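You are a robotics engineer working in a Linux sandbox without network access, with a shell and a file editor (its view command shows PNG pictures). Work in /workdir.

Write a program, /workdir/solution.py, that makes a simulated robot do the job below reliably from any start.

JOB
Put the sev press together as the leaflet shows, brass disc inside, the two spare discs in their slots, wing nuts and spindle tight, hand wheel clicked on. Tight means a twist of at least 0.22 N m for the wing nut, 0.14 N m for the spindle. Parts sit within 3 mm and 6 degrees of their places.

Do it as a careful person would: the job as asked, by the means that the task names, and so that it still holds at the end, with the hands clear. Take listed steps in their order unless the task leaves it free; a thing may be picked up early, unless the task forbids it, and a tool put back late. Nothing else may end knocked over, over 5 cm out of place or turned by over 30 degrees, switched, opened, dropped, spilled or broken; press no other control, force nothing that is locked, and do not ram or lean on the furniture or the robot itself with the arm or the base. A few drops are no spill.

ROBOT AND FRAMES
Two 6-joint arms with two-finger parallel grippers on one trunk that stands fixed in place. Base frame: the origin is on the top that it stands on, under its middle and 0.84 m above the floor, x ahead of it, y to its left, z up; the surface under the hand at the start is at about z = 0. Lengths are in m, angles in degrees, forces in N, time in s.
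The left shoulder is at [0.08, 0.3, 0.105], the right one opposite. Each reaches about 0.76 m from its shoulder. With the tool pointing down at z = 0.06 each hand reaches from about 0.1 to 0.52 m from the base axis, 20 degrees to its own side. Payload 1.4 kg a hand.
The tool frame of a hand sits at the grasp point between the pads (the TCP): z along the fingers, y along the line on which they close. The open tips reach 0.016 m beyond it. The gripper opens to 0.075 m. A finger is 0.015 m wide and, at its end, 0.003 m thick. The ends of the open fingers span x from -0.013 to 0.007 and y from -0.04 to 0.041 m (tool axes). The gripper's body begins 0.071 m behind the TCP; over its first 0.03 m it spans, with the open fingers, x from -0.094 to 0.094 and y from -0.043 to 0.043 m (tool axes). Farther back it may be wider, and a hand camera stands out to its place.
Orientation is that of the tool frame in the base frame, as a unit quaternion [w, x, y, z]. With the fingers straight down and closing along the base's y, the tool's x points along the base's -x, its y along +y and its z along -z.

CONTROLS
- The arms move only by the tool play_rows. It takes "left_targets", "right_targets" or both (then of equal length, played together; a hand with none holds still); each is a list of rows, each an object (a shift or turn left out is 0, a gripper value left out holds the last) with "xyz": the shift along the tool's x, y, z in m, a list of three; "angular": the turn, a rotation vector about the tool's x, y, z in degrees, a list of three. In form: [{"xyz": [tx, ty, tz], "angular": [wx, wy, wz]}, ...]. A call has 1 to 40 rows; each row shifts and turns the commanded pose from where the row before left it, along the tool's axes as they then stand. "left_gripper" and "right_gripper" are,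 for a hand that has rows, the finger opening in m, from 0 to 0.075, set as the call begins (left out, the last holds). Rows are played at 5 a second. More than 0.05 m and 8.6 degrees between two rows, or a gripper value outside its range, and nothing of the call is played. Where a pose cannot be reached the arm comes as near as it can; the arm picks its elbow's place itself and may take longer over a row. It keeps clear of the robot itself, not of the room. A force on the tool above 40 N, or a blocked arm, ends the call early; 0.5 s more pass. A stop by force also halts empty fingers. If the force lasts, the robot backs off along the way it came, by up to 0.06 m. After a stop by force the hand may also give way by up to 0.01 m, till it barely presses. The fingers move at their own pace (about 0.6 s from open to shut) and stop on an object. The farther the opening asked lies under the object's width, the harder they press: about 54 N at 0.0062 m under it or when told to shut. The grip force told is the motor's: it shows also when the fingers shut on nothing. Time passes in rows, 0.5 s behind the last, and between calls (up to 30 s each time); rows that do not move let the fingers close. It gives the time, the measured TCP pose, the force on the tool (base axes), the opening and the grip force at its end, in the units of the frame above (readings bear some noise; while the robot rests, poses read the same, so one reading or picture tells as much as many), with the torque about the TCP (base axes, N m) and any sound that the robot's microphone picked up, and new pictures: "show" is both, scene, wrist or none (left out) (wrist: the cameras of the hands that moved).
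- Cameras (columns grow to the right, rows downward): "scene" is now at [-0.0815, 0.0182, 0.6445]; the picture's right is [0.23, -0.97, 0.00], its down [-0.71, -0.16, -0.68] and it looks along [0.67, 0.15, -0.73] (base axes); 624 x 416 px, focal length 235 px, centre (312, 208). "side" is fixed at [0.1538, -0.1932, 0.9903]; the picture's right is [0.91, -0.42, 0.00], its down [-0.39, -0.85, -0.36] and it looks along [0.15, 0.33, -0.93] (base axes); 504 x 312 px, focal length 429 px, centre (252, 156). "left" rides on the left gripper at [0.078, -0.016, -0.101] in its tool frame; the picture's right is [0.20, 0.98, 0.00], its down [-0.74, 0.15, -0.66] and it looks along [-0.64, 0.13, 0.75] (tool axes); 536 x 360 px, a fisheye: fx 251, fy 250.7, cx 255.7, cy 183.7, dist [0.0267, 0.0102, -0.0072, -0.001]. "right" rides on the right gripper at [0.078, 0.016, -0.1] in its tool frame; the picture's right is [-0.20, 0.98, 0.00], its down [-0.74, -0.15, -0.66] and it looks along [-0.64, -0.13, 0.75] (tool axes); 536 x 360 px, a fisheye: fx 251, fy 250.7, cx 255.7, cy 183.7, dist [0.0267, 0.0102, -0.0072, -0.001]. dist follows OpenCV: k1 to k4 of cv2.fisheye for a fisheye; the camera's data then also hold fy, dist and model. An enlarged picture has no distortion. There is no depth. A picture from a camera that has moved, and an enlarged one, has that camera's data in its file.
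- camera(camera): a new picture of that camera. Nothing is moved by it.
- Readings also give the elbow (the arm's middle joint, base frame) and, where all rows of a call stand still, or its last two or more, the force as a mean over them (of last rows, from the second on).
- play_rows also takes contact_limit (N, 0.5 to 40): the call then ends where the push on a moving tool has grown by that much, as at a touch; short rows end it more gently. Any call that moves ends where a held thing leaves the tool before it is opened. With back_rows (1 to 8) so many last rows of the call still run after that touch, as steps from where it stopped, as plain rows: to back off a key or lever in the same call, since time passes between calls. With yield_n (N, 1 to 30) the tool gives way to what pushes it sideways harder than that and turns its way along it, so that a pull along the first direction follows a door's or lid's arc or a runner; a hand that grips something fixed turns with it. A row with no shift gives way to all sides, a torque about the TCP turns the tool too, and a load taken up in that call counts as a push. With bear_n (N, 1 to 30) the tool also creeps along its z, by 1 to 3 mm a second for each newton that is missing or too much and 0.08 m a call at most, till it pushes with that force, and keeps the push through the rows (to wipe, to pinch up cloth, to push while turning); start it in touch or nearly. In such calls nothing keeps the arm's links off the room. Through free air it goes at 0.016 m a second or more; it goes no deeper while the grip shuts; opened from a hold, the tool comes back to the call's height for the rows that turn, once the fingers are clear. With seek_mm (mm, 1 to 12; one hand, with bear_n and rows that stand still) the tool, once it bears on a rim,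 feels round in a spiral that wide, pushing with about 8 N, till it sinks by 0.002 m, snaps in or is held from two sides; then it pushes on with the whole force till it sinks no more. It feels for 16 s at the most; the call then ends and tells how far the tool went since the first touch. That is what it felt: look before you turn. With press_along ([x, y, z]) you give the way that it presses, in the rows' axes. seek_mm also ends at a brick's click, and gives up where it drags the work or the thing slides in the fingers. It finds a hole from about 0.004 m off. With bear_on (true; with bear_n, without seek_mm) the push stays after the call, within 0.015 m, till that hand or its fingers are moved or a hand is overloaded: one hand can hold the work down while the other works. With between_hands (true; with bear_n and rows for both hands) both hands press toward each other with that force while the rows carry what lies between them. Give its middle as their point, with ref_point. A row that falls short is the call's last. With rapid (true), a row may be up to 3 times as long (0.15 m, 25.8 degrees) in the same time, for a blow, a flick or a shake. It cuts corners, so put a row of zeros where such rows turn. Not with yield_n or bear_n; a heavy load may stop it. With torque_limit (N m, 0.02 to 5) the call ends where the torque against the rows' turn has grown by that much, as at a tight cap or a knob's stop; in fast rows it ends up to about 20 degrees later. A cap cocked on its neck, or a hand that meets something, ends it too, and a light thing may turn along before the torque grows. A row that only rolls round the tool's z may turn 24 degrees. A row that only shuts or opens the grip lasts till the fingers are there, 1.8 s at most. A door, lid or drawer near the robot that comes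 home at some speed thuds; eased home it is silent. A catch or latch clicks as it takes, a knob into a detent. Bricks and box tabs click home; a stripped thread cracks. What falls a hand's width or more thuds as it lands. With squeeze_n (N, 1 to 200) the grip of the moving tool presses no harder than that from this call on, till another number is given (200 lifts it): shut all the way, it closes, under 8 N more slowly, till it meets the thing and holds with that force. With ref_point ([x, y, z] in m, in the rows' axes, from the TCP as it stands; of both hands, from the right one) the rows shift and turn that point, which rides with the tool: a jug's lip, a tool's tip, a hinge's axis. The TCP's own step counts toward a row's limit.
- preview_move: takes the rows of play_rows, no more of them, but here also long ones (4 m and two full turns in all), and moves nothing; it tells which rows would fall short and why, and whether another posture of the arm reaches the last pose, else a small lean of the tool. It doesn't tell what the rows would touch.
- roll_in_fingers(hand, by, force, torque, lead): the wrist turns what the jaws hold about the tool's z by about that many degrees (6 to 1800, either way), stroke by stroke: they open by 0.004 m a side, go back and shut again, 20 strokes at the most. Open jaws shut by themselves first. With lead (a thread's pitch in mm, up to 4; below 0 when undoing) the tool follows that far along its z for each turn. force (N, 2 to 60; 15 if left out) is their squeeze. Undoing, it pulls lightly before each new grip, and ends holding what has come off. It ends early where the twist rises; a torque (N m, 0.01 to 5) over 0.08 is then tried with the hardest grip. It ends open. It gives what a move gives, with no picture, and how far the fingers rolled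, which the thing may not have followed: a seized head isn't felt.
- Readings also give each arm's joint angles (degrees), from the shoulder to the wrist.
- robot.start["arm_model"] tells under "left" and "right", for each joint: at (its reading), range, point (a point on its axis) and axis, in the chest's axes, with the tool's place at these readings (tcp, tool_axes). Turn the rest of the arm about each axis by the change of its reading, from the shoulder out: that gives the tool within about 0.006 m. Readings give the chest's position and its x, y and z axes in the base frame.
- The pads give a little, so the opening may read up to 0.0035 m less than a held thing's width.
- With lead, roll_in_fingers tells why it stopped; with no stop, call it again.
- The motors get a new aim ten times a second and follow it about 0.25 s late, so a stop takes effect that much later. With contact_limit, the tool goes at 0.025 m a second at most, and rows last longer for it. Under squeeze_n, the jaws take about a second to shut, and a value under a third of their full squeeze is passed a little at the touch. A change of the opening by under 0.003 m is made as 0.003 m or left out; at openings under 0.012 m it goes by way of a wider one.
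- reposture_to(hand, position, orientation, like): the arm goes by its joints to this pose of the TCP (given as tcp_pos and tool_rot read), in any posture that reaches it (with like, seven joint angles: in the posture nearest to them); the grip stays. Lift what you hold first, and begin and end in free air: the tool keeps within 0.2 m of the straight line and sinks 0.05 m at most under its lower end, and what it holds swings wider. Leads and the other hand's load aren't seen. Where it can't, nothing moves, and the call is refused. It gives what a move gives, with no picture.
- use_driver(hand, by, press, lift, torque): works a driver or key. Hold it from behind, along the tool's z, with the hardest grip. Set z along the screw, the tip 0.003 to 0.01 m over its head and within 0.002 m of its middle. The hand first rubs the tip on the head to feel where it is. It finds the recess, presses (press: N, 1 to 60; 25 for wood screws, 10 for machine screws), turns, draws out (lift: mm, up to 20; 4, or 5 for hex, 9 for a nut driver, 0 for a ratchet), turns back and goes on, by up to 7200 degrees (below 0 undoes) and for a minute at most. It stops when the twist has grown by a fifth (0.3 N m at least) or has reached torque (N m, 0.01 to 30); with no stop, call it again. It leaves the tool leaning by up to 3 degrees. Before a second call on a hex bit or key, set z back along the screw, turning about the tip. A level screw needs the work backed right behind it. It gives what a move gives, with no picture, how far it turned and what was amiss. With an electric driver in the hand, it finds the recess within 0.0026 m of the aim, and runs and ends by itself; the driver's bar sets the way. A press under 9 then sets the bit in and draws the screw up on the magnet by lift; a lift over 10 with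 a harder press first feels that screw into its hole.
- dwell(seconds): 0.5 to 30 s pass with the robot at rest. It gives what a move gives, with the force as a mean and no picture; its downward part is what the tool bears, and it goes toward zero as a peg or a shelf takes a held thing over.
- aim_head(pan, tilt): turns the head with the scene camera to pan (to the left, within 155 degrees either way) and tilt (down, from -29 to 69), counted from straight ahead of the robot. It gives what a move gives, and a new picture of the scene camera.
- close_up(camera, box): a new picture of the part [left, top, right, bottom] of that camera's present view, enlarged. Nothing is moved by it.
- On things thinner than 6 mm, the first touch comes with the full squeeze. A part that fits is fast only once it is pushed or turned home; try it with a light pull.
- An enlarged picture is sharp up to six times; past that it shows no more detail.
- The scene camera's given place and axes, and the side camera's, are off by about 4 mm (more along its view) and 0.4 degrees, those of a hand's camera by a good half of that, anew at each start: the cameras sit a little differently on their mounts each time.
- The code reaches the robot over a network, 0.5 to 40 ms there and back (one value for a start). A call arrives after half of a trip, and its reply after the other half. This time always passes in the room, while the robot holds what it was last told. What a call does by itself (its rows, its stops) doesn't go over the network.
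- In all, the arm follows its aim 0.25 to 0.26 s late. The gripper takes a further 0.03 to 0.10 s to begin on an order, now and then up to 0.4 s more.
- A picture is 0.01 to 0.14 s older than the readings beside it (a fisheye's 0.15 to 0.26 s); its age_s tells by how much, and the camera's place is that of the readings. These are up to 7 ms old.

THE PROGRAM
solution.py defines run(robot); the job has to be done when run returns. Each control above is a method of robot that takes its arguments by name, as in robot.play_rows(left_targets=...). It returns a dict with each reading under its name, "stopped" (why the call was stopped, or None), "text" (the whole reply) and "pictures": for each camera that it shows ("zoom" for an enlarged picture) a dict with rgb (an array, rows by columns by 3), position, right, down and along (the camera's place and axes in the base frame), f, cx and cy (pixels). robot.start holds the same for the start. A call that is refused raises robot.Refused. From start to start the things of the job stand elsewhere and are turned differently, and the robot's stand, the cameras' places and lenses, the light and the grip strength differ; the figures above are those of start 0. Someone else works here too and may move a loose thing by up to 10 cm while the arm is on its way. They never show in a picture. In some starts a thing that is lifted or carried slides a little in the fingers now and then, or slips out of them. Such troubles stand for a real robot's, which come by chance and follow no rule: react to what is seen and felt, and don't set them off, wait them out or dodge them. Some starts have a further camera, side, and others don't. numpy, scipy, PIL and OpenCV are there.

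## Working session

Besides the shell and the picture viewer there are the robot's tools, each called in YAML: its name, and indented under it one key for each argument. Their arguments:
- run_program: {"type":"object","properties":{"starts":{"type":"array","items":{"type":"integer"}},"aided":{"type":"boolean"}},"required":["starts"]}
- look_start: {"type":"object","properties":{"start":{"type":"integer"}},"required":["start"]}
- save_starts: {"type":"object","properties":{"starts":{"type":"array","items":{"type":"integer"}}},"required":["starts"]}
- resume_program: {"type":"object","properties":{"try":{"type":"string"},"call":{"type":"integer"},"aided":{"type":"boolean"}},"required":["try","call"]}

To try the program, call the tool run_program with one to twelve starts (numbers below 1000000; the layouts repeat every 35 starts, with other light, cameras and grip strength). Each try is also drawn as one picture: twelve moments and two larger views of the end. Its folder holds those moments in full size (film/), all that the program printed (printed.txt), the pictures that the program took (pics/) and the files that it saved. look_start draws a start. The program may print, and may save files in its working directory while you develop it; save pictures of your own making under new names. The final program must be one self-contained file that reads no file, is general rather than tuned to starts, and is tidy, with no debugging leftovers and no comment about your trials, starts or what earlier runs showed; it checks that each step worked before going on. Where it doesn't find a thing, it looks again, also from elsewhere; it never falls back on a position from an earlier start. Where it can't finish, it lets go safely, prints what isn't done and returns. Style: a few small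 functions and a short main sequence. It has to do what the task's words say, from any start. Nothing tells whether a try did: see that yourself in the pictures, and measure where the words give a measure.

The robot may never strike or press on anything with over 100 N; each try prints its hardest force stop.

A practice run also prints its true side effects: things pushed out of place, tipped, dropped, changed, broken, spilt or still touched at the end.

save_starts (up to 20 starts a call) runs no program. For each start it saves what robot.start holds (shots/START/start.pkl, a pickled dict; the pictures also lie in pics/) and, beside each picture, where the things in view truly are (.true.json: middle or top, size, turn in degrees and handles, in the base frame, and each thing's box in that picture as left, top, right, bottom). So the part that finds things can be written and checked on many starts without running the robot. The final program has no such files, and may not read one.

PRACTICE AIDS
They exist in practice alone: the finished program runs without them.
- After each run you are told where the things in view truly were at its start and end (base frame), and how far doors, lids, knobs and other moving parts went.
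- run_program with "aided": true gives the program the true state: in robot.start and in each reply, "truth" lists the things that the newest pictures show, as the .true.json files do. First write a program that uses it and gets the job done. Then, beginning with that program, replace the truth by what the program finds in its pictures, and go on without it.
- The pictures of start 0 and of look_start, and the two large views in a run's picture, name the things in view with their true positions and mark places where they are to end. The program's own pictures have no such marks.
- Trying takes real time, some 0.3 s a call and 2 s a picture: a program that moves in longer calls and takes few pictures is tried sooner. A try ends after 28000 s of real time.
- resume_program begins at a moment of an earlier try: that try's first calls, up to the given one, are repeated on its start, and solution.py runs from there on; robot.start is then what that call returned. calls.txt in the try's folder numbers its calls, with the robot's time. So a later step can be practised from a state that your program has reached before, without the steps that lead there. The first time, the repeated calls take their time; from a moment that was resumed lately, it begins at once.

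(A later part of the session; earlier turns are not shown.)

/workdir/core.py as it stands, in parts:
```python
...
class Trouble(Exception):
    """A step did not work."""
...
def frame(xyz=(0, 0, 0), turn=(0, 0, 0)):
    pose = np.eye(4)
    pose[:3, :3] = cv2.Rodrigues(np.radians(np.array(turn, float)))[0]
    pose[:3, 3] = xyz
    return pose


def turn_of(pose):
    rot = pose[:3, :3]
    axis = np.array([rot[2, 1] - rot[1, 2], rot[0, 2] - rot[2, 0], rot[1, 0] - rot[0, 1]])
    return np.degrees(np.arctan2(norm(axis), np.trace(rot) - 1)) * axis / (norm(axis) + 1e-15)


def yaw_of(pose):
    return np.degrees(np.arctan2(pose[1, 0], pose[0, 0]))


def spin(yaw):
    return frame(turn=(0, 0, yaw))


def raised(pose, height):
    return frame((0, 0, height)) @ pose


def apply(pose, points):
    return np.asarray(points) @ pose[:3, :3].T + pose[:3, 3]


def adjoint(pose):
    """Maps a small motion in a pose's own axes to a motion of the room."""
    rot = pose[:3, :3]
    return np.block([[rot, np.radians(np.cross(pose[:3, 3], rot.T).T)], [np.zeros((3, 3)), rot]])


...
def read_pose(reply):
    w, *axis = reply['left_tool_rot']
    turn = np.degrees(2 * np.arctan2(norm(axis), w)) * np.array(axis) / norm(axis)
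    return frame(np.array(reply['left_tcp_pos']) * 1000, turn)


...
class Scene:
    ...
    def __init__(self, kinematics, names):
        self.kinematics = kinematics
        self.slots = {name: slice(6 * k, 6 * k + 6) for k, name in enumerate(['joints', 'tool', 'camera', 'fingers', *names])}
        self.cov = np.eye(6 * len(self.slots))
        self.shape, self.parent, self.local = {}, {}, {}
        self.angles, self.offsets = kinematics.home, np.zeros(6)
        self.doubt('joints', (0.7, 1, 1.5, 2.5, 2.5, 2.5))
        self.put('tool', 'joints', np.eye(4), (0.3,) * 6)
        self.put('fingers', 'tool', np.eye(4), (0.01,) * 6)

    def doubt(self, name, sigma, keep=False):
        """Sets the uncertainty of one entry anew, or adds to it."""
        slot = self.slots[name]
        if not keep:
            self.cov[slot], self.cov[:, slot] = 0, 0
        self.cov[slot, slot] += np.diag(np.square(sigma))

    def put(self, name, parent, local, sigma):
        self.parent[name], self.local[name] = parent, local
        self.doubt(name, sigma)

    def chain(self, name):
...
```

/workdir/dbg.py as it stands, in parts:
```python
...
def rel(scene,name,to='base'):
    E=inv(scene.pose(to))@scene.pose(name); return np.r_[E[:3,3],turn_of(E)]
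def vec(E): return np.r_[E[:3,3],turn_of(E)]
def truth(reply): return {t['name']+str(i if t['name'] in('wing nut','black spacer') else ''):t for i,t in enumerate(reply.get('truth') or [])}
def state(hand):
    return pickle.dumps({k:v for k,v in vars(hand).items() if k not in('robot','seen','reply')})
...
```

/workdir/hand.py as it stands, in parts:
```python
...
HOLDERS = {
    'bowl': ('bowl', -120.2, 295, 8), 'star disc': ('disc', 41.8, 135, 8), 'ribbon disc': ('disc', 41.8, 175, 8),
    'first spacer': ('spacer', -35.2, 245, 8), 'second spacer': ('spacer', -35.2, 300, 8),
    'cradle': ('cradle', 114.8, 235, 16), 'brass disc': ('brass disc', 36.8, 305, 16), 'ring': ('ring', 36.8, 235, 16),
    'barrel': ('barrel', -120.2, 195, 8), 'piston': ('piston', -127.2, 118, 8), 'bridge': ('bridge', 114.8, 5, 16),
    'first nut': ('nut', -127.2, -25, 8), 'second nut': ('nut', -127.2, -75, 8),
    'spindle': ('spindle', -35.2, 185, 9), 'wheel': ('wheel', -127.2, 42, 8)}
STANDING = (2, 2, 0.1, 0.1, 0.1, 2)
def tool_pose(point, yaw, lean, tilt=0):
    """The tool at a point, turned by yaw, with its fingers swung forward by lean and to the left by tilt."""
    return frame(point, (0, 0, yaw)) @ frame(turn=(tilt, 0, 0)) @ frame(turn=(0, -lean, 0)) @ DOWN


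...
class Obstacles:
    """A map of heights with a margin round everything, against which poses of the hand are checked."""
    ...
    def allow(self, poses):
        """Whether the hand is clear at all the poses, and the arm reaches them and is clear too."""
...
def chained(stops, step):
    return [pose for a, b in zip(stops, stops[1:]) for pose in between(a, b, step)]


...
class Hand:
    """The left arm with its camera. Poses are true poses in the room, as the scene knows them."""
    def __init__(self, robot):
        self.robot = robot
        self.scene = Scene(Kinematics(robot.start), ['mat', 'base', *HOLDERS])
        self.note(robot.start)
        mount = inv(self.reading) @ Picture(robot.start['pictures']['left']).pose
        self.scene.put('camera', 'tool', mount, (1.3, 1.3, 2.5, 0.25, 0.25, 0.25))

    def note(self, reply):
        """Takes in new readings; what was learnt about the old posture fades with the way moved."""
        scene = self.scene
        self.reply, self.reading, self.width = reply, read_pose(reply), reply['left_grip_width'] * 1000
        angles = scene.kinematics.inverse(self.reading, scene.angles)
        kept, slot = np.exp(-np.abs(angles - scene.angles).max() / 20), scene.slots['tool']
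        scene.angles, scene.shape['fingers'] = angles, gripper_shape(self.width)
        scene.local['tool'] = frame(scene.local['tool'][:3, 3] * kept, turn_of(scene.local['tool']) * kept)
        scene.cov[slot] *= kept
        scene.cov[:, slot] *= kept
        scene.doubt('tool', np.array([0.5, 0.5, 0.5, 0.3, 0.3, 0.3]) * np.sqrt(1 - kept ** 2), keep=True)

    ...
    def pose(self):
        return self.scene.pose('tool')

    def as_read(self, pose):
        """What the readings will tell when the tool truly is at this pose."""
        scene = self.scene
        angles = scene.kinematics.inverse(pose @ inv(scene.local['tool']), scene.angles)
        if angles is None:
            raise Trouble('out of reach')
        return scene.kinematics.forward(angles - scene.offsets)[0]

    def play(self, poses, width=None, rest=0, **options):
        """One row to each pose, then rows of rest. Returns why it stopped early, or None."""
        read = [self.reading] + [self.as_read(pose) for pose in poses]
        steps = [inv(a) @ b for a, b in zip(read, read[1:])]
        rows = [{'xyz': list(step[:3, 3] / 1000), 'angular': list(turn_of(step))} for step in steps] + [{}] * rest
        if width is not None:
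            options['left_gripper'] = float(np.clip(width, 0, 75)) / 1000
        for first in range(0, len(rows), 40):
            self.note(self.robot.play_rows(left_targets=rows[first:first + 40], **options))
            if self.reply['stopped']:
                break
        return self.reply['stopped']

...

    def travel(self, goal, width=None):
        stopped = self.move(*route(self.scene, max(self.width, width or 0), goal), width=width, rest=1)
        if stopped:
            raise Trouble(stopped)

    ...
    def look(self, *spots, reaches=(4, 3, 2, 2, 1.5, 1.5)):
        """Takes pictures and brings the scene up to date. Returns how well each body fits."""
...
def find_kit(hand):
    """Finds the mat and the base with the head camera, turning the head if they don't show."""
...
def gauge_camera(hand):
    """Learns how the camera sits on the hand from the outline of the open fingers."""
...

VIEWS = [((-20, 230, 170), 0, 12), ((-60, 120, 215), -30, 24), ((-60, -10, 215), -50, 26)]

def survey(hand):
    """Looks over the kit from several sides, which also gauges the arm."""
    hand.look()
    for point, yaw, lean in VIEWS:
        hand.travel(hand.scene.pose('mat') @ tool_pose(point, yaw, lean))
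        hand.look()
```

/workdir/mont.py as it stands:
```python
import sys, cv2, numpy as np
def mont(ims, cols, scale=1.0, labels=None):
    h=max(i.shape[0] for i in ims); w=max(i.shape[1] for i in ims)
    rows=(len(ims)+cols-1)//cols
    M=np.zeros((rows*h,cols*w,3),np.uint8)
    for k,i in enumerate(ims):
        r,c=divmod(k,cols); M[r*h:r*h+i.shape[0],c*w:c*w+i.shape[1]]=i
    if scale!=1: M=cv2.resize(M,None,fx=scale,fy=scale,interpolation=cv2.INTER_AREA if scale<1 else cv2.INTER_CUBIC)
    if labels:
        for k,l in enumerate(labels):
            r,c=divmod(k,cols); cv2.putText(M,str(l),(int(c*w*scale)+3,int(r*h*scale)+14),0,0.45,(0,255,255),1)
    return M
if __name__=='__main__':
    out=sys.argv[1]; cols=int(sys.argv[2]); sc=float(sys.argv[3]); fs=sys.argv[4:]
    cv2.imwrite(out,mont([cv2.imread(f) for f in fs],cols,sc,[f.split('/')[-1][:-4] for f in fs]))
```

View /workdir/tmp/a.png

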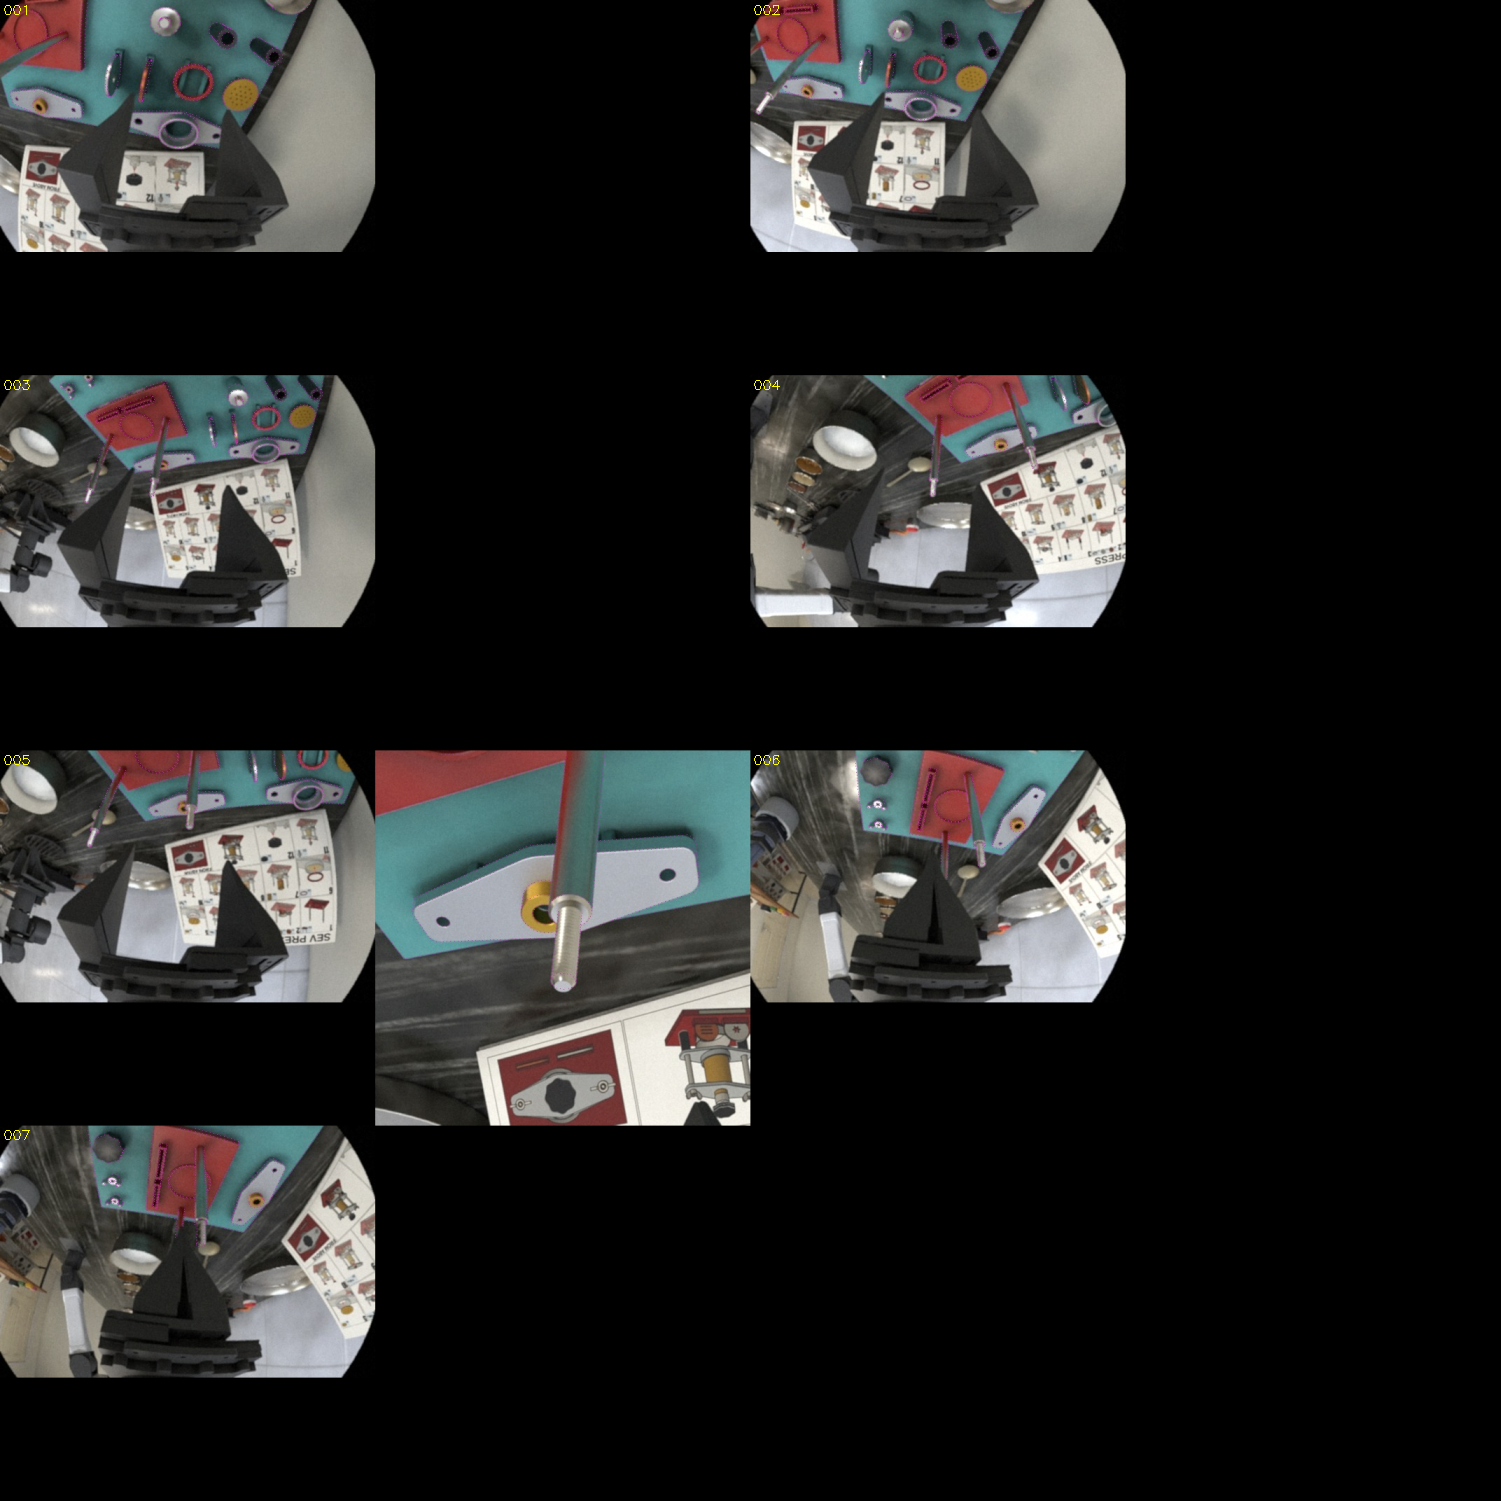

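```bash
cd /workdir
python - <<'EOF'
import re
s=open('core.py').read()
s=s.replace('''    def doubt(self, name, sigma, keep=False):
        """Sets the uncertainty of one entry anew, or adds to it."""
        slot = self.slots[name]
        if not keep:
            self.cov[slot], self.cov[:, slot] = 0, 0
        self.cov[slot, slot] += np.diag(np.square(sigma))

    def put(self, name, parent, local, sigma):
        self.parent[name], self.local[name] = parent, local
        self.doubt(name, sigma)
''','''    def doubt(self, name, sigma, axes=np.eye(4)):
        """Adds to the uncertainty of one entry, along axes that ride with it."""
        spread = adjoint(axes) * sigma
        self.cov[self.slots[name], self.slots[name]] += spread @ spread.T

    def put(self, name, parent, local, sigma, axes=np.eye(4)):
        self.parent[name], self.local[name] = parent, local
        self.cov[self.slots[name]], self.cov[:, self.slots[name]] = 0, 0
        self.doubt(name, sigma, axes)
''')
s=s.replace("self.cov = np.eye(6 * len(self.slots))","self.cov = 1e-4 * np.eye(6 * len(self.slots))")
open('core.py','w').write(s)
s=open('hand.py').read()
s=s.replace(", keep=True)",")")
s=s.replace('''        self.reply, self.reading, self.width = reply, read_pose(reply), reply['left_grip_width'] * 1000
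''','''        self.reply, self.reading, self.width = reply, read_pose(reply), reply['left_grip_width'] * 1000
        self.aim = self.reading
''')
a=s.index("    def play("); b=s.index("    def travel(")
s=s[:a]+'''    def play(self, poses, width=None, rest=0, touching=False, **options):
        """One row to each pose, then rows of rest. Returns why it stopped early, or None.

        The arm is soft: in touch, its aim stays beyond where it has got to.
        """
        read = [self.aim] + [self.as_read(pose) for pose in poses]
        steps = [inv(a) @ b for a, b in zip(read, read[1:])]
        rows = [{'xyz': list(step[:3, 3] / 1000), 'angular': list(turn_of(step))} for step in steps] + [{}] * rest
        if width is not None:
            options['left_gripper'] = float(np.clip(width, 0, 75)) / 1000
        for first in range(0, len(rows), 40):
            self.note(self.robot.play_rows(left_targets=rows[first:first + 40], **options))
            if self.reply['stopped']:
                return self.reply['stopped']
        if touching:
            self.aim = read[-1]

    def move(self, *stops, step=30, **options):
        return self.play(chained([self.pose @ inv(self.reading) @ self.aim, *stops], step), **options)

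    def settle(self, goal, points, within=0.5, tries=10):
        """Nudges the tool in free air until the points (tool axes) are where they would be at the goal."""
        for _ in range(tries):
            miss = apply(goal, points) - apply(self.pose, points)
            turn = turn_of(inv(self.pose) @ goal)
            if norm(miss * (1, 1, 0.6), axis=1).max() < within and norm(turn) < 1.2:
                return True
            steer = 0.7 if norm(turn) > 0.6 or len(points) > 1 else 0
            nudged = self.pose @ frame(np.mean(points, 0), steer * turn) @ frame(-np.mean(points, 0))
            self.move(frame(0.7 * miss.mean(0)) @ nudged)
        return False

'''+s[b:]
s=s.replace("VIEWS = [((-20, 230, 170), 0, 12), ((-60, 120, 215), -30, 24), ((-60, -10, 215), -50, 26)]","VIEWS = [((-70, 240, 165), 0, 3), ((-80, 130, 200), -35, 12), ((-90, 10, 150), -65, 8)]")
open('hand.py','w').write(s)
EOF
cat > skills.py <<'EOF'
from hand import *

ROUND = np.arange(-180, 180, 10)


class Grip:
    """How a part is taken: a point of the part goes to a spot of the pads, as seen at the part's seat."""

    def __init__(self, point, yaw, lean, width, spot=(0, 8), tilt=0, squeeze=30, turns=ROUND):
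        self.point, self.width, self.squeeze, self.turns = np.array(point, float), width, squeeze, turns
        self.spot = np.array([spot[0], 0, spot[1]], float)
        self.axes = frame(point, (0, 0, yaw))
        self.tool = tool_pose(point, yaw, lean, tilt) @ frame(-self.spot)


GRIPS = {
    'bowl': Grip((-32.4, 8.7, 19), -105, 0, 1, tilt=15),
    'disc': Grip((0, 0, 40), 0, 0, 3, turns=(0, 180)),
    'spacer': Grip((0, 0, 43), -30, 38, 19.7, spot=(0, 9)),
    'cradle': Grip((0, 0, 13), -65, 21, 59.5, spot=(1, 12), turns=(0, 180)),
    'brass disc': Grip((0, 0, 1.5), 0, 5, 51, spot=(2, 14.5)),
    'ring': Grip((0, 0, 2), 0, 5, 51, spot=(2, 14.5), squeeze=4),
    'barrel': Grip((0, 0, 58), -40, 18, 51),
    'piston': Grip((0, 0, 47), -40, 26, 14, spot=(0, 10)),
    'bridge': Grip((0, 0, 14), -62, 27, 25.8, spot=(2, 13), turns=(0, 180)),
    'nut': Grip((0, 0, 7), 0, 28, 14.4, spot=(2, 13), turns=(0, 180)),
    'spindle': Grip((0, 0, 39), 15, 30, 26.7, spot=(0, 9), turns=np.arange(-180, 180, 30)),
    'wheel': Grip((0, 0, 16), -35, 30, 45, spot=(0, 9), turns=np.arange(-180, 180, 45)),
}


def grip_of(name):
    return GRIPS[HOLDERS[name][0]]


def best_turn(scene, name, opening):
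    """Of the turns that leave a part looking the same, the one with the most room for the hand."""
    grip, part = grip_of(name), scene.pose(name)
    turns = sorted(grip.turns, key=lambda turn: abs(yaw_of(part @ spin(turn) @ grip.axes)))
    for margin in (14, 9, 5, 2, 0):
        obstacles = Obstacles(scene, opening, margin, without=[name])
        for turn in turns:
            if obstacles.allow([raised(part @ spin(turn) @ grip.tool, height) for height in (0, 20, 45)]):
                return turn
    raise Trouble(f'no room to take the {name}')


def spot_on(scene, name):
    corners = np.concatenate([solid.corners for solid in scene.shape[name]])
    centre = (corners.min(0) + corners.max(0)) / 2
    return apply(scene.pose(name), centre), norm(corners - centre, axis=1).max() + 12


def pick(hand, name):
    scene, grip = hand.scene, grip_of(name)
    opening = min(grip.width + 16, 75)
    turn = spin(best_turn(scene, name, opening))
    scene.put(name, scene.parent[name], scene.local[name] @ turn, STANDING)
    hand.travel(raised(scene.pose(name) @ grip.tool, 45), opening)
    hand.look(spot_on(scene, name))
    hand.move(raised(scene.pose(name) @ grip.tool, 12), step=12, rest=1)
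    hand.look(spot_on(scene, name))
    hand.settle(raised(scene.pose(name) @ grip.tool, 8), [grip.spot], 0.8)
    hand.move(scene.pose(name) @ grip.tool, step=5)
    hand.settle(scene.pose(name) @ grip.tool, [grip.spot], 0.6, 5)
    print('miss', apply(inv(hand.pose), apply(scene.pose(name), grip.point)) - grip.spot)
    hand.play([], width=0, rest=6, squeeze_n=grip.squeeze)
    print('width', hand.width, hand.reply['left_grip_force'])
    held = inv(hand.pose) @ scene.pose(name)
    held[1, 3] -= apply(held, grip.point)[1]
    scene.put(name, 'tool', held, (0.4, 0.2, 0.4, 0.7, 1.5, 1), grip.axes)
    hand.look(spot_on(scene, name))
    print('held', name, apply(scene.local[name], grip.point) - grip.spot, turn_of(scene.local[name] @ grip.tool))
    hand.move(raised(hand.pose, 45), step=12)
EOF
cat > solution.py <<'EOF'
import sys; sys.path.insert(0,'/workdir')
from dbg import *
from skills import *
def tr(h,n='wing nut'): return [(t['centre'],t['tilt'],t['yaw']) for t in h.reply.get('truth') or [] if n in t['name']]
def run(robot):
    h=Hand(robot); S=h.scene; find_kit(h)
    print('gauge',gauge_camera(h),vec(S.local['camera'])); survey(h)
    n='first nut'; pick(h,n); g=grip_of(n)
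    def goal(z,yaw=15): return S.pose('base')@frame((0,62,z),(0,0,yaw))@inv(S.local[n])
    foot=[S.local[n][:3,3]]
    h.travel(goal(192)); S.doubt(n,(.5,.1,.5,.3,2,.5),g.axes); h.look((apply(S.pose('base'),(0,62,185)),35))
    h.move(goal(181),step=5); h.settle(goal(181),foot,.6); h.look((apply(S.pose('base'),(0,62,180)),30))
    print(h.settle(goal(179),foot,.35,15),rel(S,n))
    h.move(goal(168),step=2,touching=True,rest=2,show='scene'); print('down',rel(S,n),h.reply['left_wrist_force'],h.reply['text'],tr(h))
    h.look((apply(S.pose('base'),(0,62,180)),30)); print(rel(S,n))
    for yaw in (-5,-25,-50,-75):
        h.move(goal(168,yaw),touching=True,rest=1,show='scene'); print('turn',yaw,rel(S,n),h.reply['left_wrist_force'],h.reply['left_wrist_torque'],tr(h),h.reply.get('sound'))
    h.look((apply(S.pose('base'),(0,62,180)),30)); print(rel(S,n))
    h.move(h.pose); 
    pickle.dump(state(h),open('state.pkl','wb'))
    h.play([],width=30,rest=4,show='scene'); print(tr(h))
    S.put(n,'base',inv(S.pose('base'))@S.pose(n),(1,1,2,2,2,5))
    h.look((apply(S.pose('base'),(0,62,180)),30)); print(rel(S,n))
    h.move(raised(h.pose,30),rest=2,show='scene'); h.look((apply(S.pose('base'),(0,62,180)),30)); print(rel(S,n),tr(h))
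EOF
```

```text
(no output)
```

run_program:
  starts: [9]
  aided: true

```text
start 9: the program ran to its end; ended at 43 s after 54 calls; force stops 0; side effects: none; picture: runs/008_start9/film.png
truly, at the start (base frame, m): press base middle [0.345, 0.062, 0.092], turned -87.0 degrees; catch bowl middle [0.216, 0.35, 0.021], turned -87.0 degrees; black spacer middle [0.3, 0.36, 0.033], turned -87.0 degrees; black spacer middle [0.303, 0.305, 0.033], turned -87.0 degrees; disc cradle middle [0.454, 0.304, 0.026], turned -87.0 degrees; brass sev disc middle [0.372, 0.369, 0.018], turned -87.0 degrees; steel star disc middle [0.387, 0.2, 0.033], turned -177.0 degrees; copper ribbon disc middle [0.384, 0.24, 0.033], turned -177.0 degrees; red sealing ring middle [0.376, 0.3, 0.018], turned -87.0 degrees; brass barrel middle [0.221, 0.25, 0.043], turned -87.0 degrees; piston middle [0.219, 0.173, 0.035], turned -87.0 degrees; top bridge middle [0.467, 0.074, 0.025], turned -87.0 degrees; wing nut middle [0.227, 0.03, 0.018], turned 3.0 degrees; wing nut middle [0.23, -0.02, 0.018], turned 3.0 degrees; spindle middle [0.307, 0.245, 0.039], turned -87.0 degrees; black hand wheel middle [0.223, 0.097, 0.02], turned -87.0 degrees
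truly, at the end (base frame, m): press base middle [0.345, 0.062, 0.092], turned -87.0 degrees; catch bowl middle [0.216, 0.35, 0.021], turned -87.0 degrees; black spacer middle [0.3, 0.36, 0.033], turned -87.0 degrees; black spacer middle [0.303, 0.305, 0.033], turned -87.0 degrees; disc cradle middle [0.454, 0.304, 0.026], turned -87.0 degrees; brass sev disc middle [0.372, 0.369, 0.018], turned -87.0 degrees; steel star disc middle [0.387, 0.2, 0.033], turned -177.0 degrees; copper ribbon disc middle [0.384, 0.24, 0.033], turned -177.0 degrees; red sealing ring middle [0.376, 0.3, 0.018], turned -87.0 degrees; brass barrel middle [0.221, 0.25, 0.043], turned -87.0 degrees; piston middle [0.219, 0.173, 0.035], turned -87.0 degrees; top bridge middle [0.467, 0.074, 0.025], turned -87.0 degrees; wing nut middle [0.349, 0.125, 0.179], turned -69.0 degrees; wing nut middle [0.23, -0.02, 0.018], turned 3.0 degrees; spindle middle [0.307, 0.245, 0.039], turned -87.0 degrees; black hand wheel middle [0.223, 0.097, 0.02], turned -87.0 degrees
, -1.3, 1.6] time: 32.9
left_tcp_pos: [0.343, 0.1229, 0.1861]
left_tool_rot: [0.232, -0.146, 0.961, 0.029]
left_wrist_force: [1.0, -1.3, 1.6]
left_mean force: [1.09, -1.25, 1.35]
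left_wrist_torque: [0.05, 0.04, -0.02]
left_grip_width: 0.0139
left_grip_force: 28.5
left_joint angles: [36.9, 4.8, 0.0, 86.0, 72.0, 111.1, 50.9]
left_elbow: [0.0939, 0.275, 0.368]
right_tcp_pos: [0.3982, -0.2971, 0.1194]
right_tool_rot: [-0.014, -0.001, 1.0, 0.002]
right_wrist_force: [0.0, -0.1, -0.6]
right_mean force: [0.09, 0.24, 0.22]
right_wrist_torque: [-0.03, -0.02, 0.02]
right_grip_width: 0.075
right_grip_force: 0.0
right_joint angles: [0.4, 26.4, 0.0, 73.6, 81.7, 89.8, 0.3]
right_elbow: [0.1968, -0.2991, 0.3421]
left joints allow a turn about the tool's z of: [180.0, -60.0]
chest position: [-0.0, 0.0002, 0.105]
chest axes: [[1.0, 0.0, 0.0], [0.0, 1.0, 0.0], [0.0, 0.0, 1.0]]
head pan, tilt: [22.1, 50.6] [([0.349, 0.125, 0.179], 0, 19.0), ([0.23, -0.02, 0.018], 0, 3.0)]
look 10 t=33 d=[-0.03 -0.19 -0.07  0.1   0.08  0.02] barel:0.75 basse:0.69 bowwl:0.71 brasc:0.77 brige:0.82 crale:0.63 firut:0.63 firer:0.75 matat:0.91 ribsc:0.55 rinng:0.68 secer:0.65 spile:0.66 stasc:0.46
[ -0.18  61.82 169.21  -0.13   0.36  15.09]
turn -5 [  0.21  62.42 168.45   0.22   0.    -4.59] [-1.1, 0.2, -3.1] [0.0, -0.05, 0.08] [([0.349, 0.125, 0.179], 0, -1.0), ([0.23, -0.02, 0.018], 0, 3.0)] None
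turn -25 [ -0.02  62.54 168.48   0.11   0.03 -24.32] [-1.4, 0.7, -3.5] [-0.01, -0.05, 0.03] [([0.349, 0.125, 0.179], 0, -20.0), ([0.23, -0.02, 0.018], 0, 3.0)] None
turn -50 [  0.05  62.5  168.47   0.24   0.27 -49.37] [-2.1, 0.9, -2.1] [-0.08, -0.08, 0.06] [([0.349, 0.125, 0.179], 0, -45.0), ([0.23, -0.02, 0.018], 0, 3.0)] None
turn -75 [  0.47  63.2  168.56   0.28   0.2  -74.31] [-2.0, -0.3, -2.3] [-0.04, -0.01, 0.05] [([0.349, 0.125, 0.179], 0, -69.0), ([0.23, -0.02, 0.018], 0, 3.0)] None
look 11 t=39 d=[-0.57 -0.87 -1.16 -0.42  0.24  0.03] basse:0.75 brige:0.69 crale:0.69 firut:0.52 matat:0.89 secut:0.77
[ -0.61  63.14 169.79   0.82   0.24 -74.15]
[([0.349, 0.125, 0.179], 0, -69.0), ([0.23, -0.02, 0.018], 0, 3.0)]
look 12 t=41 d=[ 0.15  0.32 -0.06 -0.02  0.03 -0.05] basse:0.71 brige:0.72 crale:0.66 firut:0.67 matat:0.93 secut:0.72 wheel:0.93
[ -0.55  63.44 169.69   1.22   0.88 -72.2 ]
look 13 t=43 d=[-0.28  0.19 -0.44 -0.08  0.02 -0.05] basse:0.77 brige:0.78 firut:0.63 matat:0.93 secut:0.70
[ -0.45  63.35 169.65   1.08   0.72 -72.24] [([0.349, 0.125, 0.179], 0, -69.0), ([0.23, -0.02, 0.018], 0, 3.0)]
```

```bash
cd /workdir; grep -v "^left_\|^right_" runs/008_start9/printed.txt | head -22| cut -c1-330; python mont.py tmp/a.png 2 0.75 runs/008_start9/ov/00[5-9].jpg runs/008_start9/ov/01[0-3].jpg
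```

```text
gauge 0.8970375075459996 [  80.46  -17.42 -104.82  -34.39  -28.08   74.8 ]
look 1 t=0 d=[-0.13  3.87  0.96 -1.96  0.   -0.19] basse:0.83 brasc:0.87 brige:0.78 crale:0.65 firer:0.45 matat:0.84 ribsc:0.83 rinng:0.86 secer:0.83 stasc:0.77
look 2 t=4 d=[-0.07 -0.97 -0.45 -0.36  0.01 -1.03] barel:0.72 basse:0.63 bowwl:0.91 brasc:0.85 brige:0.67 crale:0.58 firer:0.71 matat:0.85 pison:0.79 rinng:0.72 secer:0.79 spile:0.71 stasc:0.67 wheel:0.91
look 3 t=6 d=[ 1.61  0.31 -0.58 -0.38 -0.02 -0.31] barel:0.96 basse:0.62 brasc:0.82 brige:0.59 crale:0.60 firut:0.74 firer:0.81 matat:0.89 pison:0.78 ribsc:0.65 rinng:0.74 secut:0.63 secer:0.80 spile:0.65 stasc:0.59 wheel:0.83
look 4 t=8 d=[ 0.55  0.66 -0.12 -0.56  0.48 -0.07] basse:0.65 brige:0.77 crale:0.64 firut:0.73 matat:0.94 ribsc:0.59 secut:0.66 stasc:0.68 wheel:0.84
look 5 t=10 d=[ 0.26  0.19 -0.07 -0.37  0.38  0.38] barel:0.66 basse:0.61 bowwl:0.54 brasc:0.70 brige:0.38 crale:0.47 firut:0.61 firer:0.69 matat:0.73 pison:0.67 ribsc:0.48 rinng:0.47 secut:0.53 secer:0.63 spile:0.68 stasc:0.47 wheel:0.64
look 6 t=12 d=[-0.01  0.22 -0.05  0.09 -0.01 -0.11] barel:0.66 basse:0.66 bowwl:0.85 brasc:0.56 brige:0.46 crale:0.36 firut:0.62 firer:0.81 matat:0.71 pison:0.67 ribsc:0.48 rinng:0.40 secut:0.58 spile:0.63 stasc:0.29 wheel:0.66
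miss [-0.12  0.13  0.19]
width 13.899999999999999 29.2
look 7 t=18 d=[ 0.01 -0.03 -0.12  0.    0.04  0.02] barel:0.82 basse:0.48 bowwl:0.87 brasc:0.49 brige:0.48 crale:0.37 firut:0.66 firer:0.75 matat:0.75 pison:0.70 ribsc:0.39 rinng:0.53 secut:0.58 spile:0.55 stasc:0.32 wheel:0.67
held first nut [-0.59 -0.14 -1.24] [-0.07  0.89 -0.12]
look 8 t=23 d=[-0.03 -0.24 -0.67  0.07  0.07 -0.05] barel:0.74 basse:0.68 bowwl:0.68 brasc:0.78 brige:0.78 crale:0.67 firut:0.62 firer:0.77 matat:0.94 ribsc:0.49 rinng:0.70 secer:0.63 spile:0.62 stasc:0.71
look 9 t=25 d=[-0.06  0.04 -0.18 -0.11  0.03 -0.12] barel:0.72 basse:0.73 bowwl:0.72 brasc:0.77 brige:0.82 crale:0.65 firut:0.62 firer:0.75 matat:0.91 ribsc:0.55 rinng:0.68 secer:0.61 spile:0.65 stasc:0.45
True [ -0.02  62.07 179.04   0.02   0.19  15.08]
down [ -0.21  62.09 169.15  -0.01   0.28  15.17] [1.0, -1.3, 1.6] time: 32.9
left joints allow a turn about the tool's z of: [180.0, -60.0]
chest position: [-0.0, 0.0002, 0.105]
chest axes: [[1.0, 0.0, 0.0], [0.0, 1.0, 0.0], [0.0, 0.0, 1.0]]
head pan, tilt: [22.1, 50.6] [([0.349, 0.125, 0.179], 0, 19.0), ([0.23, -0.02, 0.018], 0, 3.0)]
look 10 t=33 d=[-0.03 -0.19 -0.07  0.1   0.08  0.02] barel:0.75 basse:0.69 bowwl:0.71 brasc:0.77 brige:0.82 crale:0.63 firut:0.63 firer:0.75 matat:0.91 ribsc:0.55 rinng:0.68 secer:0.65 spile:0.66 stasc:0.46
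[ -0.18  61.82 169.21  -0.13   0.36  15.09]
turn -5 [  0.21  62.42 168.45   0.22   0.    -4.59] [-1.1, 0.2, -3.1] [0.0, -0.05, 0.08] [([0.349, 0.125, 0.179], 0, -1.0), ([0.23, -0.02, 0.018], 0, 3.0)] None
```

View /workdir/tmp/a.png

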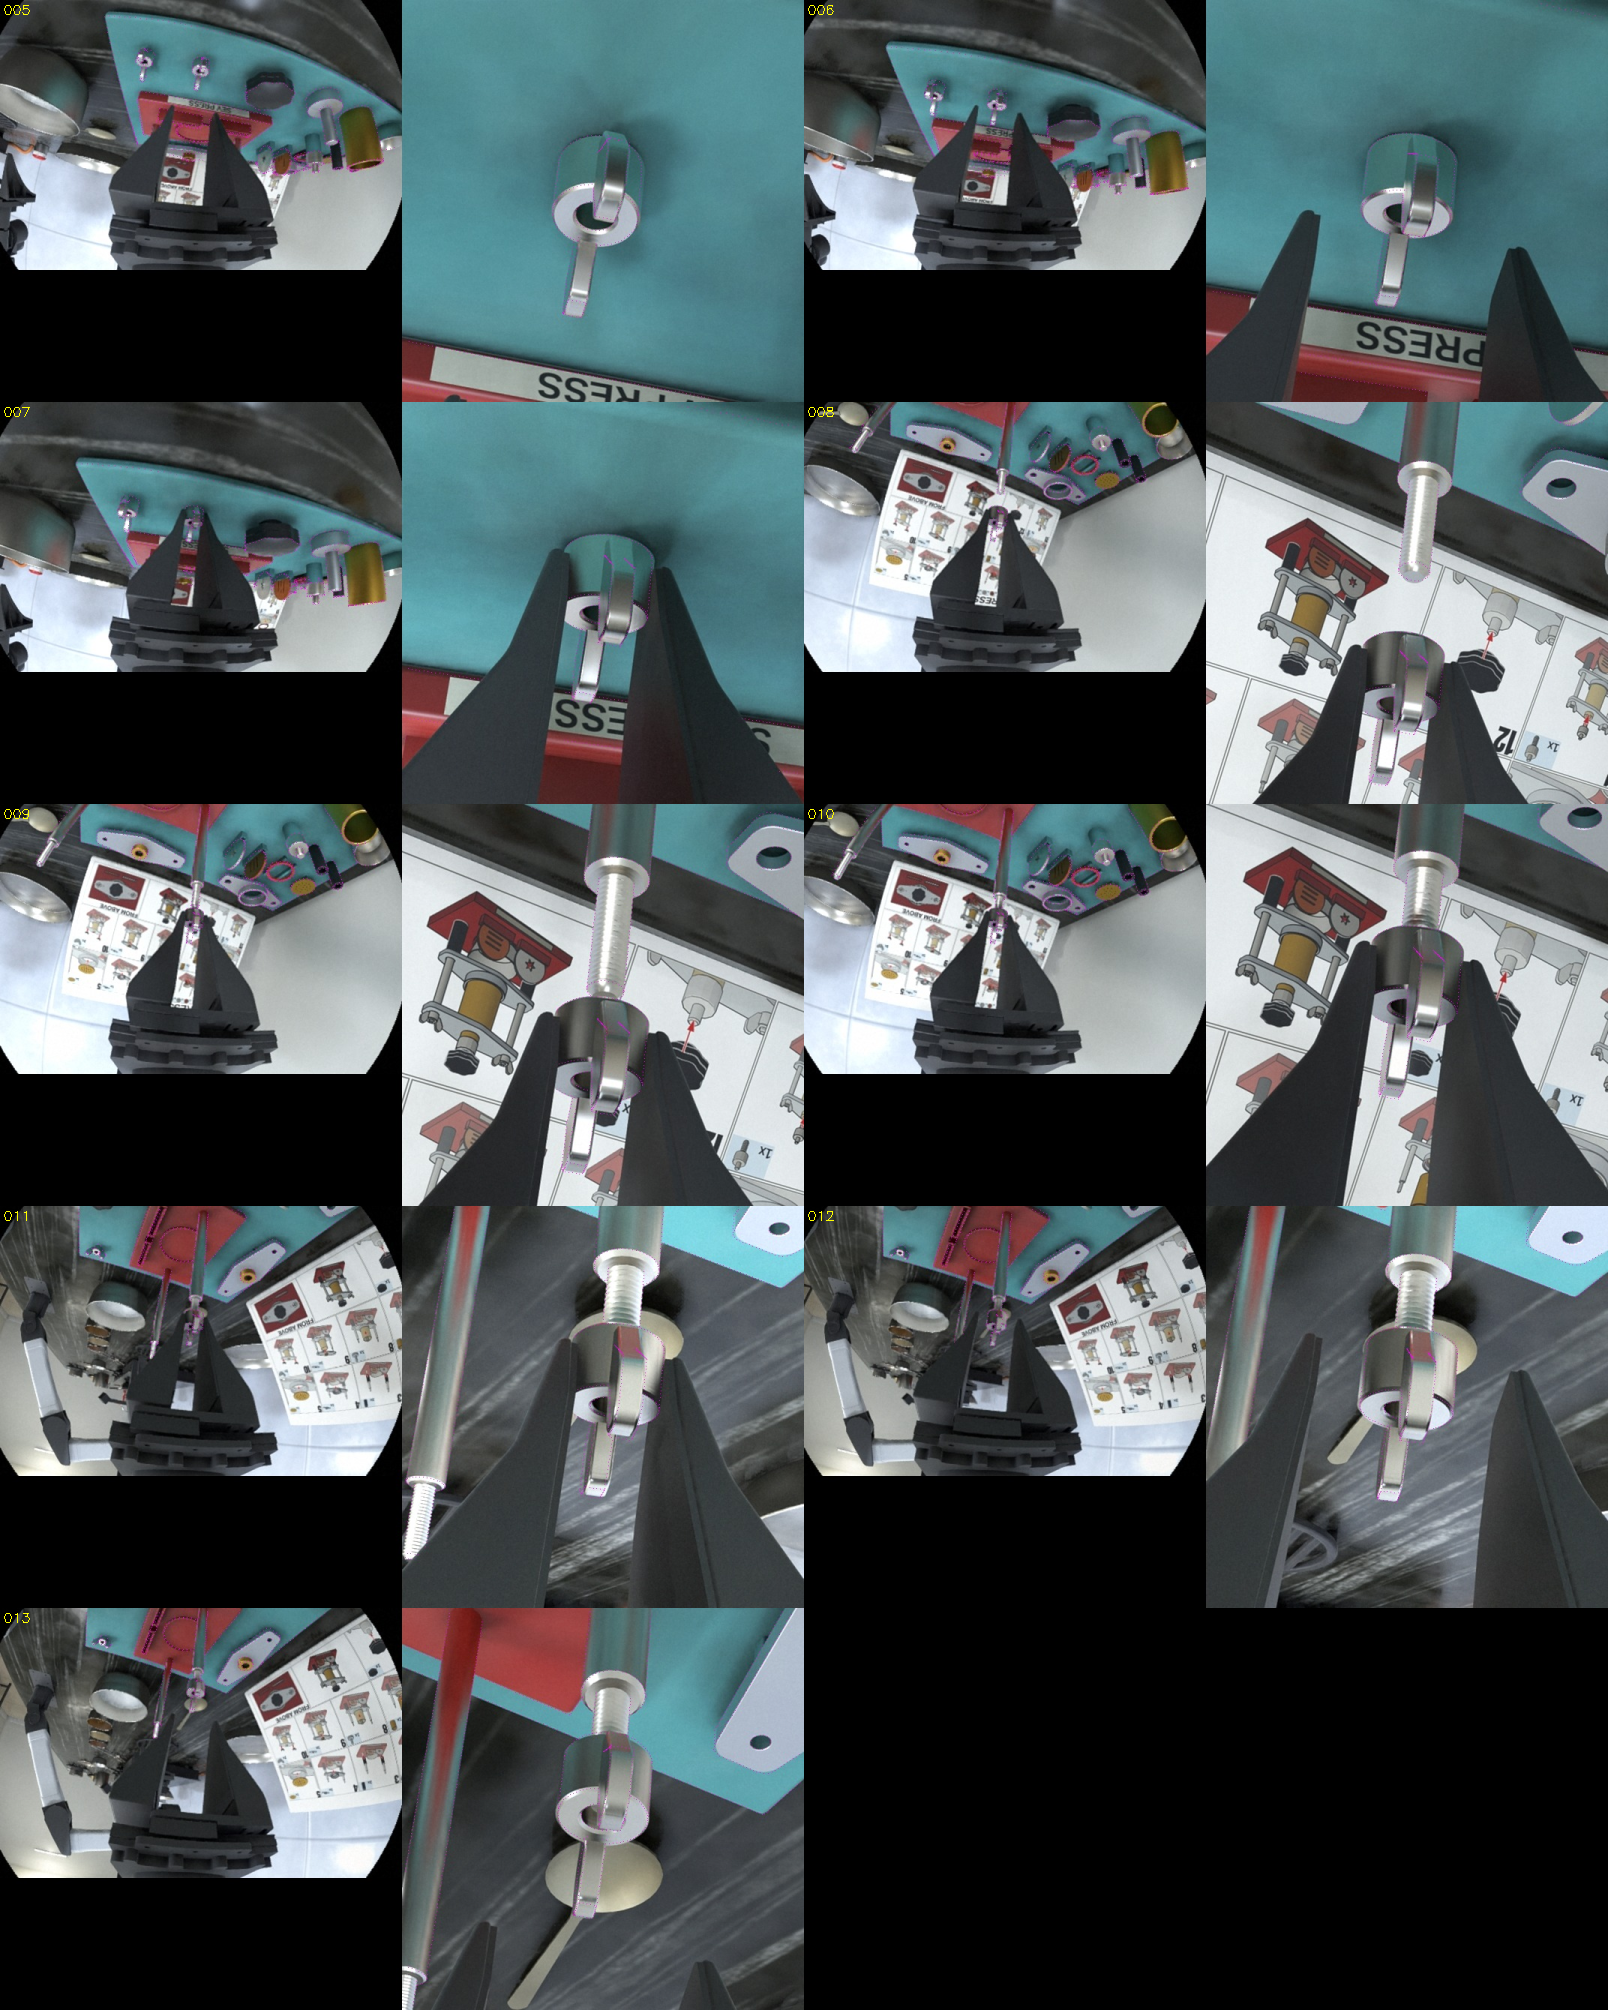

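```bash
cd /workdir; cat > solution.py <<'EOF'
import sys; sys.path.insert(0,'/workdir')
from dbg import *
from skills import *
def tr(h,n='wing nut'): return [(t['centre'],t['tilt'],t['yaw']) for t in h.reply.get('truth') or [] if n in t['name']][:1]
def run(robot):
    h=Hand(robot); S=h.scene; find_kit(h)
    print('gauge',gauge_camera(h),vec(S.local['camera'])); survey(h)
    n='first nut'; pick(h,n); g=grip_of(n)
    def goal(z,yaw=15): return S.pose('base')@frame((0,62,z),(0,0,yaw))@inv(S.local[n])
    foot=[S.local[n][:3,3]]
    h.travel(goal(192)); S.doubt(n,(.5,.1,.5,.3,2,.5),g.axes); h.look((apply(S.pose('base'),(0,62,185)),35))
    h.move(goal(181),step=5); h.settle(goal(181),foot,.6); h.look((apply(S.pose('base'),(0,62,180)),30))
    print(h.settle(goal(179),foot,.35,15),rel(S,n))
    h.move(goal(164),step=2,touching=True,rest=2); print('down',rel(S,n),h.reply['left_wrist_force'])
    z=rel(S,n)[2]; h.move(goal(z),touching=True)
    def at(yaw): return S.pose('base')@frame((0,62,z),(0,0,yaw))@g.tool
    for k in range(64):
        st=h.move(at(-75),touching=True,torque_limit=.3,show='side' if 'side' in robot.start['pictures'] else 'scene')
        print(k,'t',h.reply['time'],st,'w',round(h.width,1),vec(inv(S.pose('base'))@h.pose@inv(g.tool)),'F',h.reply['left_wrist_force'],'T',h.reply['left_wrist_torque'],tr(h),h.reply.get('sound'))
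        if st: break
        z=min(z,(inv(S.pose('base'))@h.pose@inv(g.tool))[2,3]+.5)-.25
        h.play([],width=46,rest=1)
        h.move(at(15),rapid=False)
        h.settle(at(15),[g.spot],1,2)
        h.play([],width=0,rest=4,squeeze_n=15)
    S.put(n,'base',frame((0,62,z),(0,0,-75)),(1,1,2,2,2,5))
    for k in range(3):
        h.note(robot.dwell(seconds=1)); print(h.reply['left_wrist_torque'],vec(inv(S.pose('base'))@h.pose@inv(g.tool)))
    h.play([],width=46,rest=4)
    h.look((apply(S.pose('base'),(0,62,175)),30)); print(rel(S,n))
EOF
```

```text
(no output)
```

run_program:
  starts: [9]
  aided: true

```text
start 9: the program crashed; ended at 35 s after 43 calls; force stops 0; side effects: sp nut0 is still touched; picture: runs/009_start9/film.png
truly, at the start (base frame, m): press base middle [0.345, 0.062, 0.092], turned -87.0 degrees; catch bowl middle [0.216, 0.35, 0.021], turned -87.0 degrees; black spacer middle [0.3, 0.36, 0.033], turned -87.0 degrees; black spacer middle [0.303, 0.305, 0.033], turned -87.0 degrees; disc cradle middle [0.454, 0.304, 0.026], turned -87.0 degrees; brass sev disc middle [0.372, 0.369, 0.018], turned -87.0 degrees; steel star disc middle [0.387, 0.2, 0.033], turned -177.0 degrees; copper ribbon disc middle [0.384, 0.24, 0.033], turned -177.0 degrees; red sealing ring middle [0.376, 0.3, 0.018], turned -87.0 degrees; brass barrel middle [0.221, 0.25, 0.043], turned -87.0 degrees; piston middle [0.219, 0.173, 0.035], turned -87.0 degrees; top bridge middle [0.467, 0.074, 0.025], turned -87.0 degrees; wing nut middle [0.227, 0.03, 0.018], turned 3.0 degrees; wing nut middle [0.23, -0.02, 0.018], turned 3.0 degrees; spindle middle [0.307, 0.245, 0.039], turned -87.0 degrees; black hand wheel middle [0.223, 0.097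, 0.02], turned -87.0 degrees
truly, at the end (base frame, m): press base middle [0.345, 0.062, 0.092], turned -87.0 degrees; catch bowl middle [0.216, 0.35, 0.021], turned -87.0 degrees; black spacer middle [0.3, 0.36, 0.033], turned -87.0 degrees; black spacer middle [0.303, 0.305, 0.033], turned -87.0 degrees; disc cradle middle [0.454, 0.304, 0.026], turned -87.0 degrees; brass sev disc middle [0.372, 0.369, 0.018], turned -87.0 degrees; steel star disc middle [0.387, 0.2, 0.033], turned -177.0 degrees; copper ribbon disc middle [0.384, 0.24, 0.033], turned -177.0 degrees; red sealing ring middle [0.376, 0.3, 0.018], turned -87.0 degrees; brass barrel middle [0.221, 0.25, 0.043], turned -87.0 degrees; piston middle [0.219, 0.173, 0.035], turned -87.0 degrees; top bridge middle [0.467, 0.074, 0.025], turned -87.0 degrees; wing nut middle [0.349, 0.125, 0.179], turned 19.0 degrees; wing nut middle [0.23, -0.02, 0.018], turned 3.0 degrees; spindle middle [0.307, 0.245, 0.039], turned -87.0 degrees; black hand wheel middle [0.223, 0.097, 0.02], turned -87.0 degrees
.79 crale:0.66 firut:0.73 matat:0.93 ribsc:0.62 secut:0.66 stasc:0.70 wheel:0.81
look 5 t=10 d=[ 0.48  0.6  -0.03 -0.39  0.42  0.33] barel:0.64 basse:0.61 bowwl:0.52 brasc:0.66 brige:0.34 crale:0.51 firut:0.61 firer:0.70 matat:0.75 pison:0.68 ribsc:0.46 rinng:0.48 secut:0.60 secer:0.65 spile:0.69 stasc:0.37 wheel:0.70
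look 6 t=12 d=[ 0.06  0.2  -0.02  0.21  0.08 -0.02] barel:0.66 basse:0.67 bowwl:0.85 brige:0.39 crale:0.35 firut:0.59 firer:0.81 matat:0.67 pison:0.62 ribsc:0.47 rinng:0.43 secut:0.59 spile:0.60 stasc:0.28 wheel:0.64
miss [0.82 0.62 0.72]
width 13.899999999999999 28.5
look 7 t=21 d=[ 0.21 -0.01 -0.08  0.    0.04 -0.02] barel:0.75 basse:0.60 bowwl:0.85 brasc:0.53 brige:0.44 crale:0.35 firut:0.62 firer:0.73 matat:0.72 pison:0.71 ribsc:0.36 rinng:0.42 secut:0.52 spile:0.54 stasc:0.29 wheel:0.76
held first nut [ 1.13 -0.12  1.46] [ 0.    0.32 -0.21]
look 8 t=26 d=[ 0.43 -0.09 -0.53 -0.11  0.08 -0.06] barel:0.75 basse:0.70 bowwl:0.74 brasc:0.79 brige:0.79 crale:0.70 firut:0.61 firer:0.77 matat:0.93 ribsc:0.49 rinng:0.69 secer:0.59 spile:0.62 stasc:0.75
look 9 t=29 d=[-0.36 -0.2  -0.29  0.08 -0.06 -0.02] barel:0.72 basse:0.72 bowwl:0.72 brasc:0.78 brige:0.79 crale:0.67 firut:0.63 firer:0.76 matat:0.93 ribsc:0.51 rinng:0.69 secer:0.61 spile:0.65 stasc:0.48
True [ -0.09  61.79 178.67   0.07   0.15  14.81]
down [  0.09  61.67 168.72  -0.08   0.04  14.88] [0.5, 0.3, 1.9]
Traceback (most recent call last):
  File "solution.py", line 18, in run
    st=h.move(at(-75),touching=True,torque_limit=.3,show='side' if 'side' in robot.start['pictures'] else 'scene')
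  File "/workdir/hand.py", line 159, in move
    return self.play(chained([self.pose @ inv(self.reading) @ self.aim, *stops], step), **options)
           ~~~~~~~~~^^^^^^^^^^^^^^^^^^^^^^^^^^^^^^^^^^^^^^^^^^^^^^^^^^^^^^^^^^^^^^^^^^^^^^^^^^^^^^
  File "/workdir/hand.py", line 152, in play
    self.note(self.robot.play_rows(left_targets=rows[first:first + 40], **options))
              ~~~~~~~~~~~~~~~~~~~~^^^^^^^^^^^^^^^^^^^^^^^^^^^^^^^^^^^^^^^^^^^^^^^^
Refused: show must be both, scene, wrist or none
```

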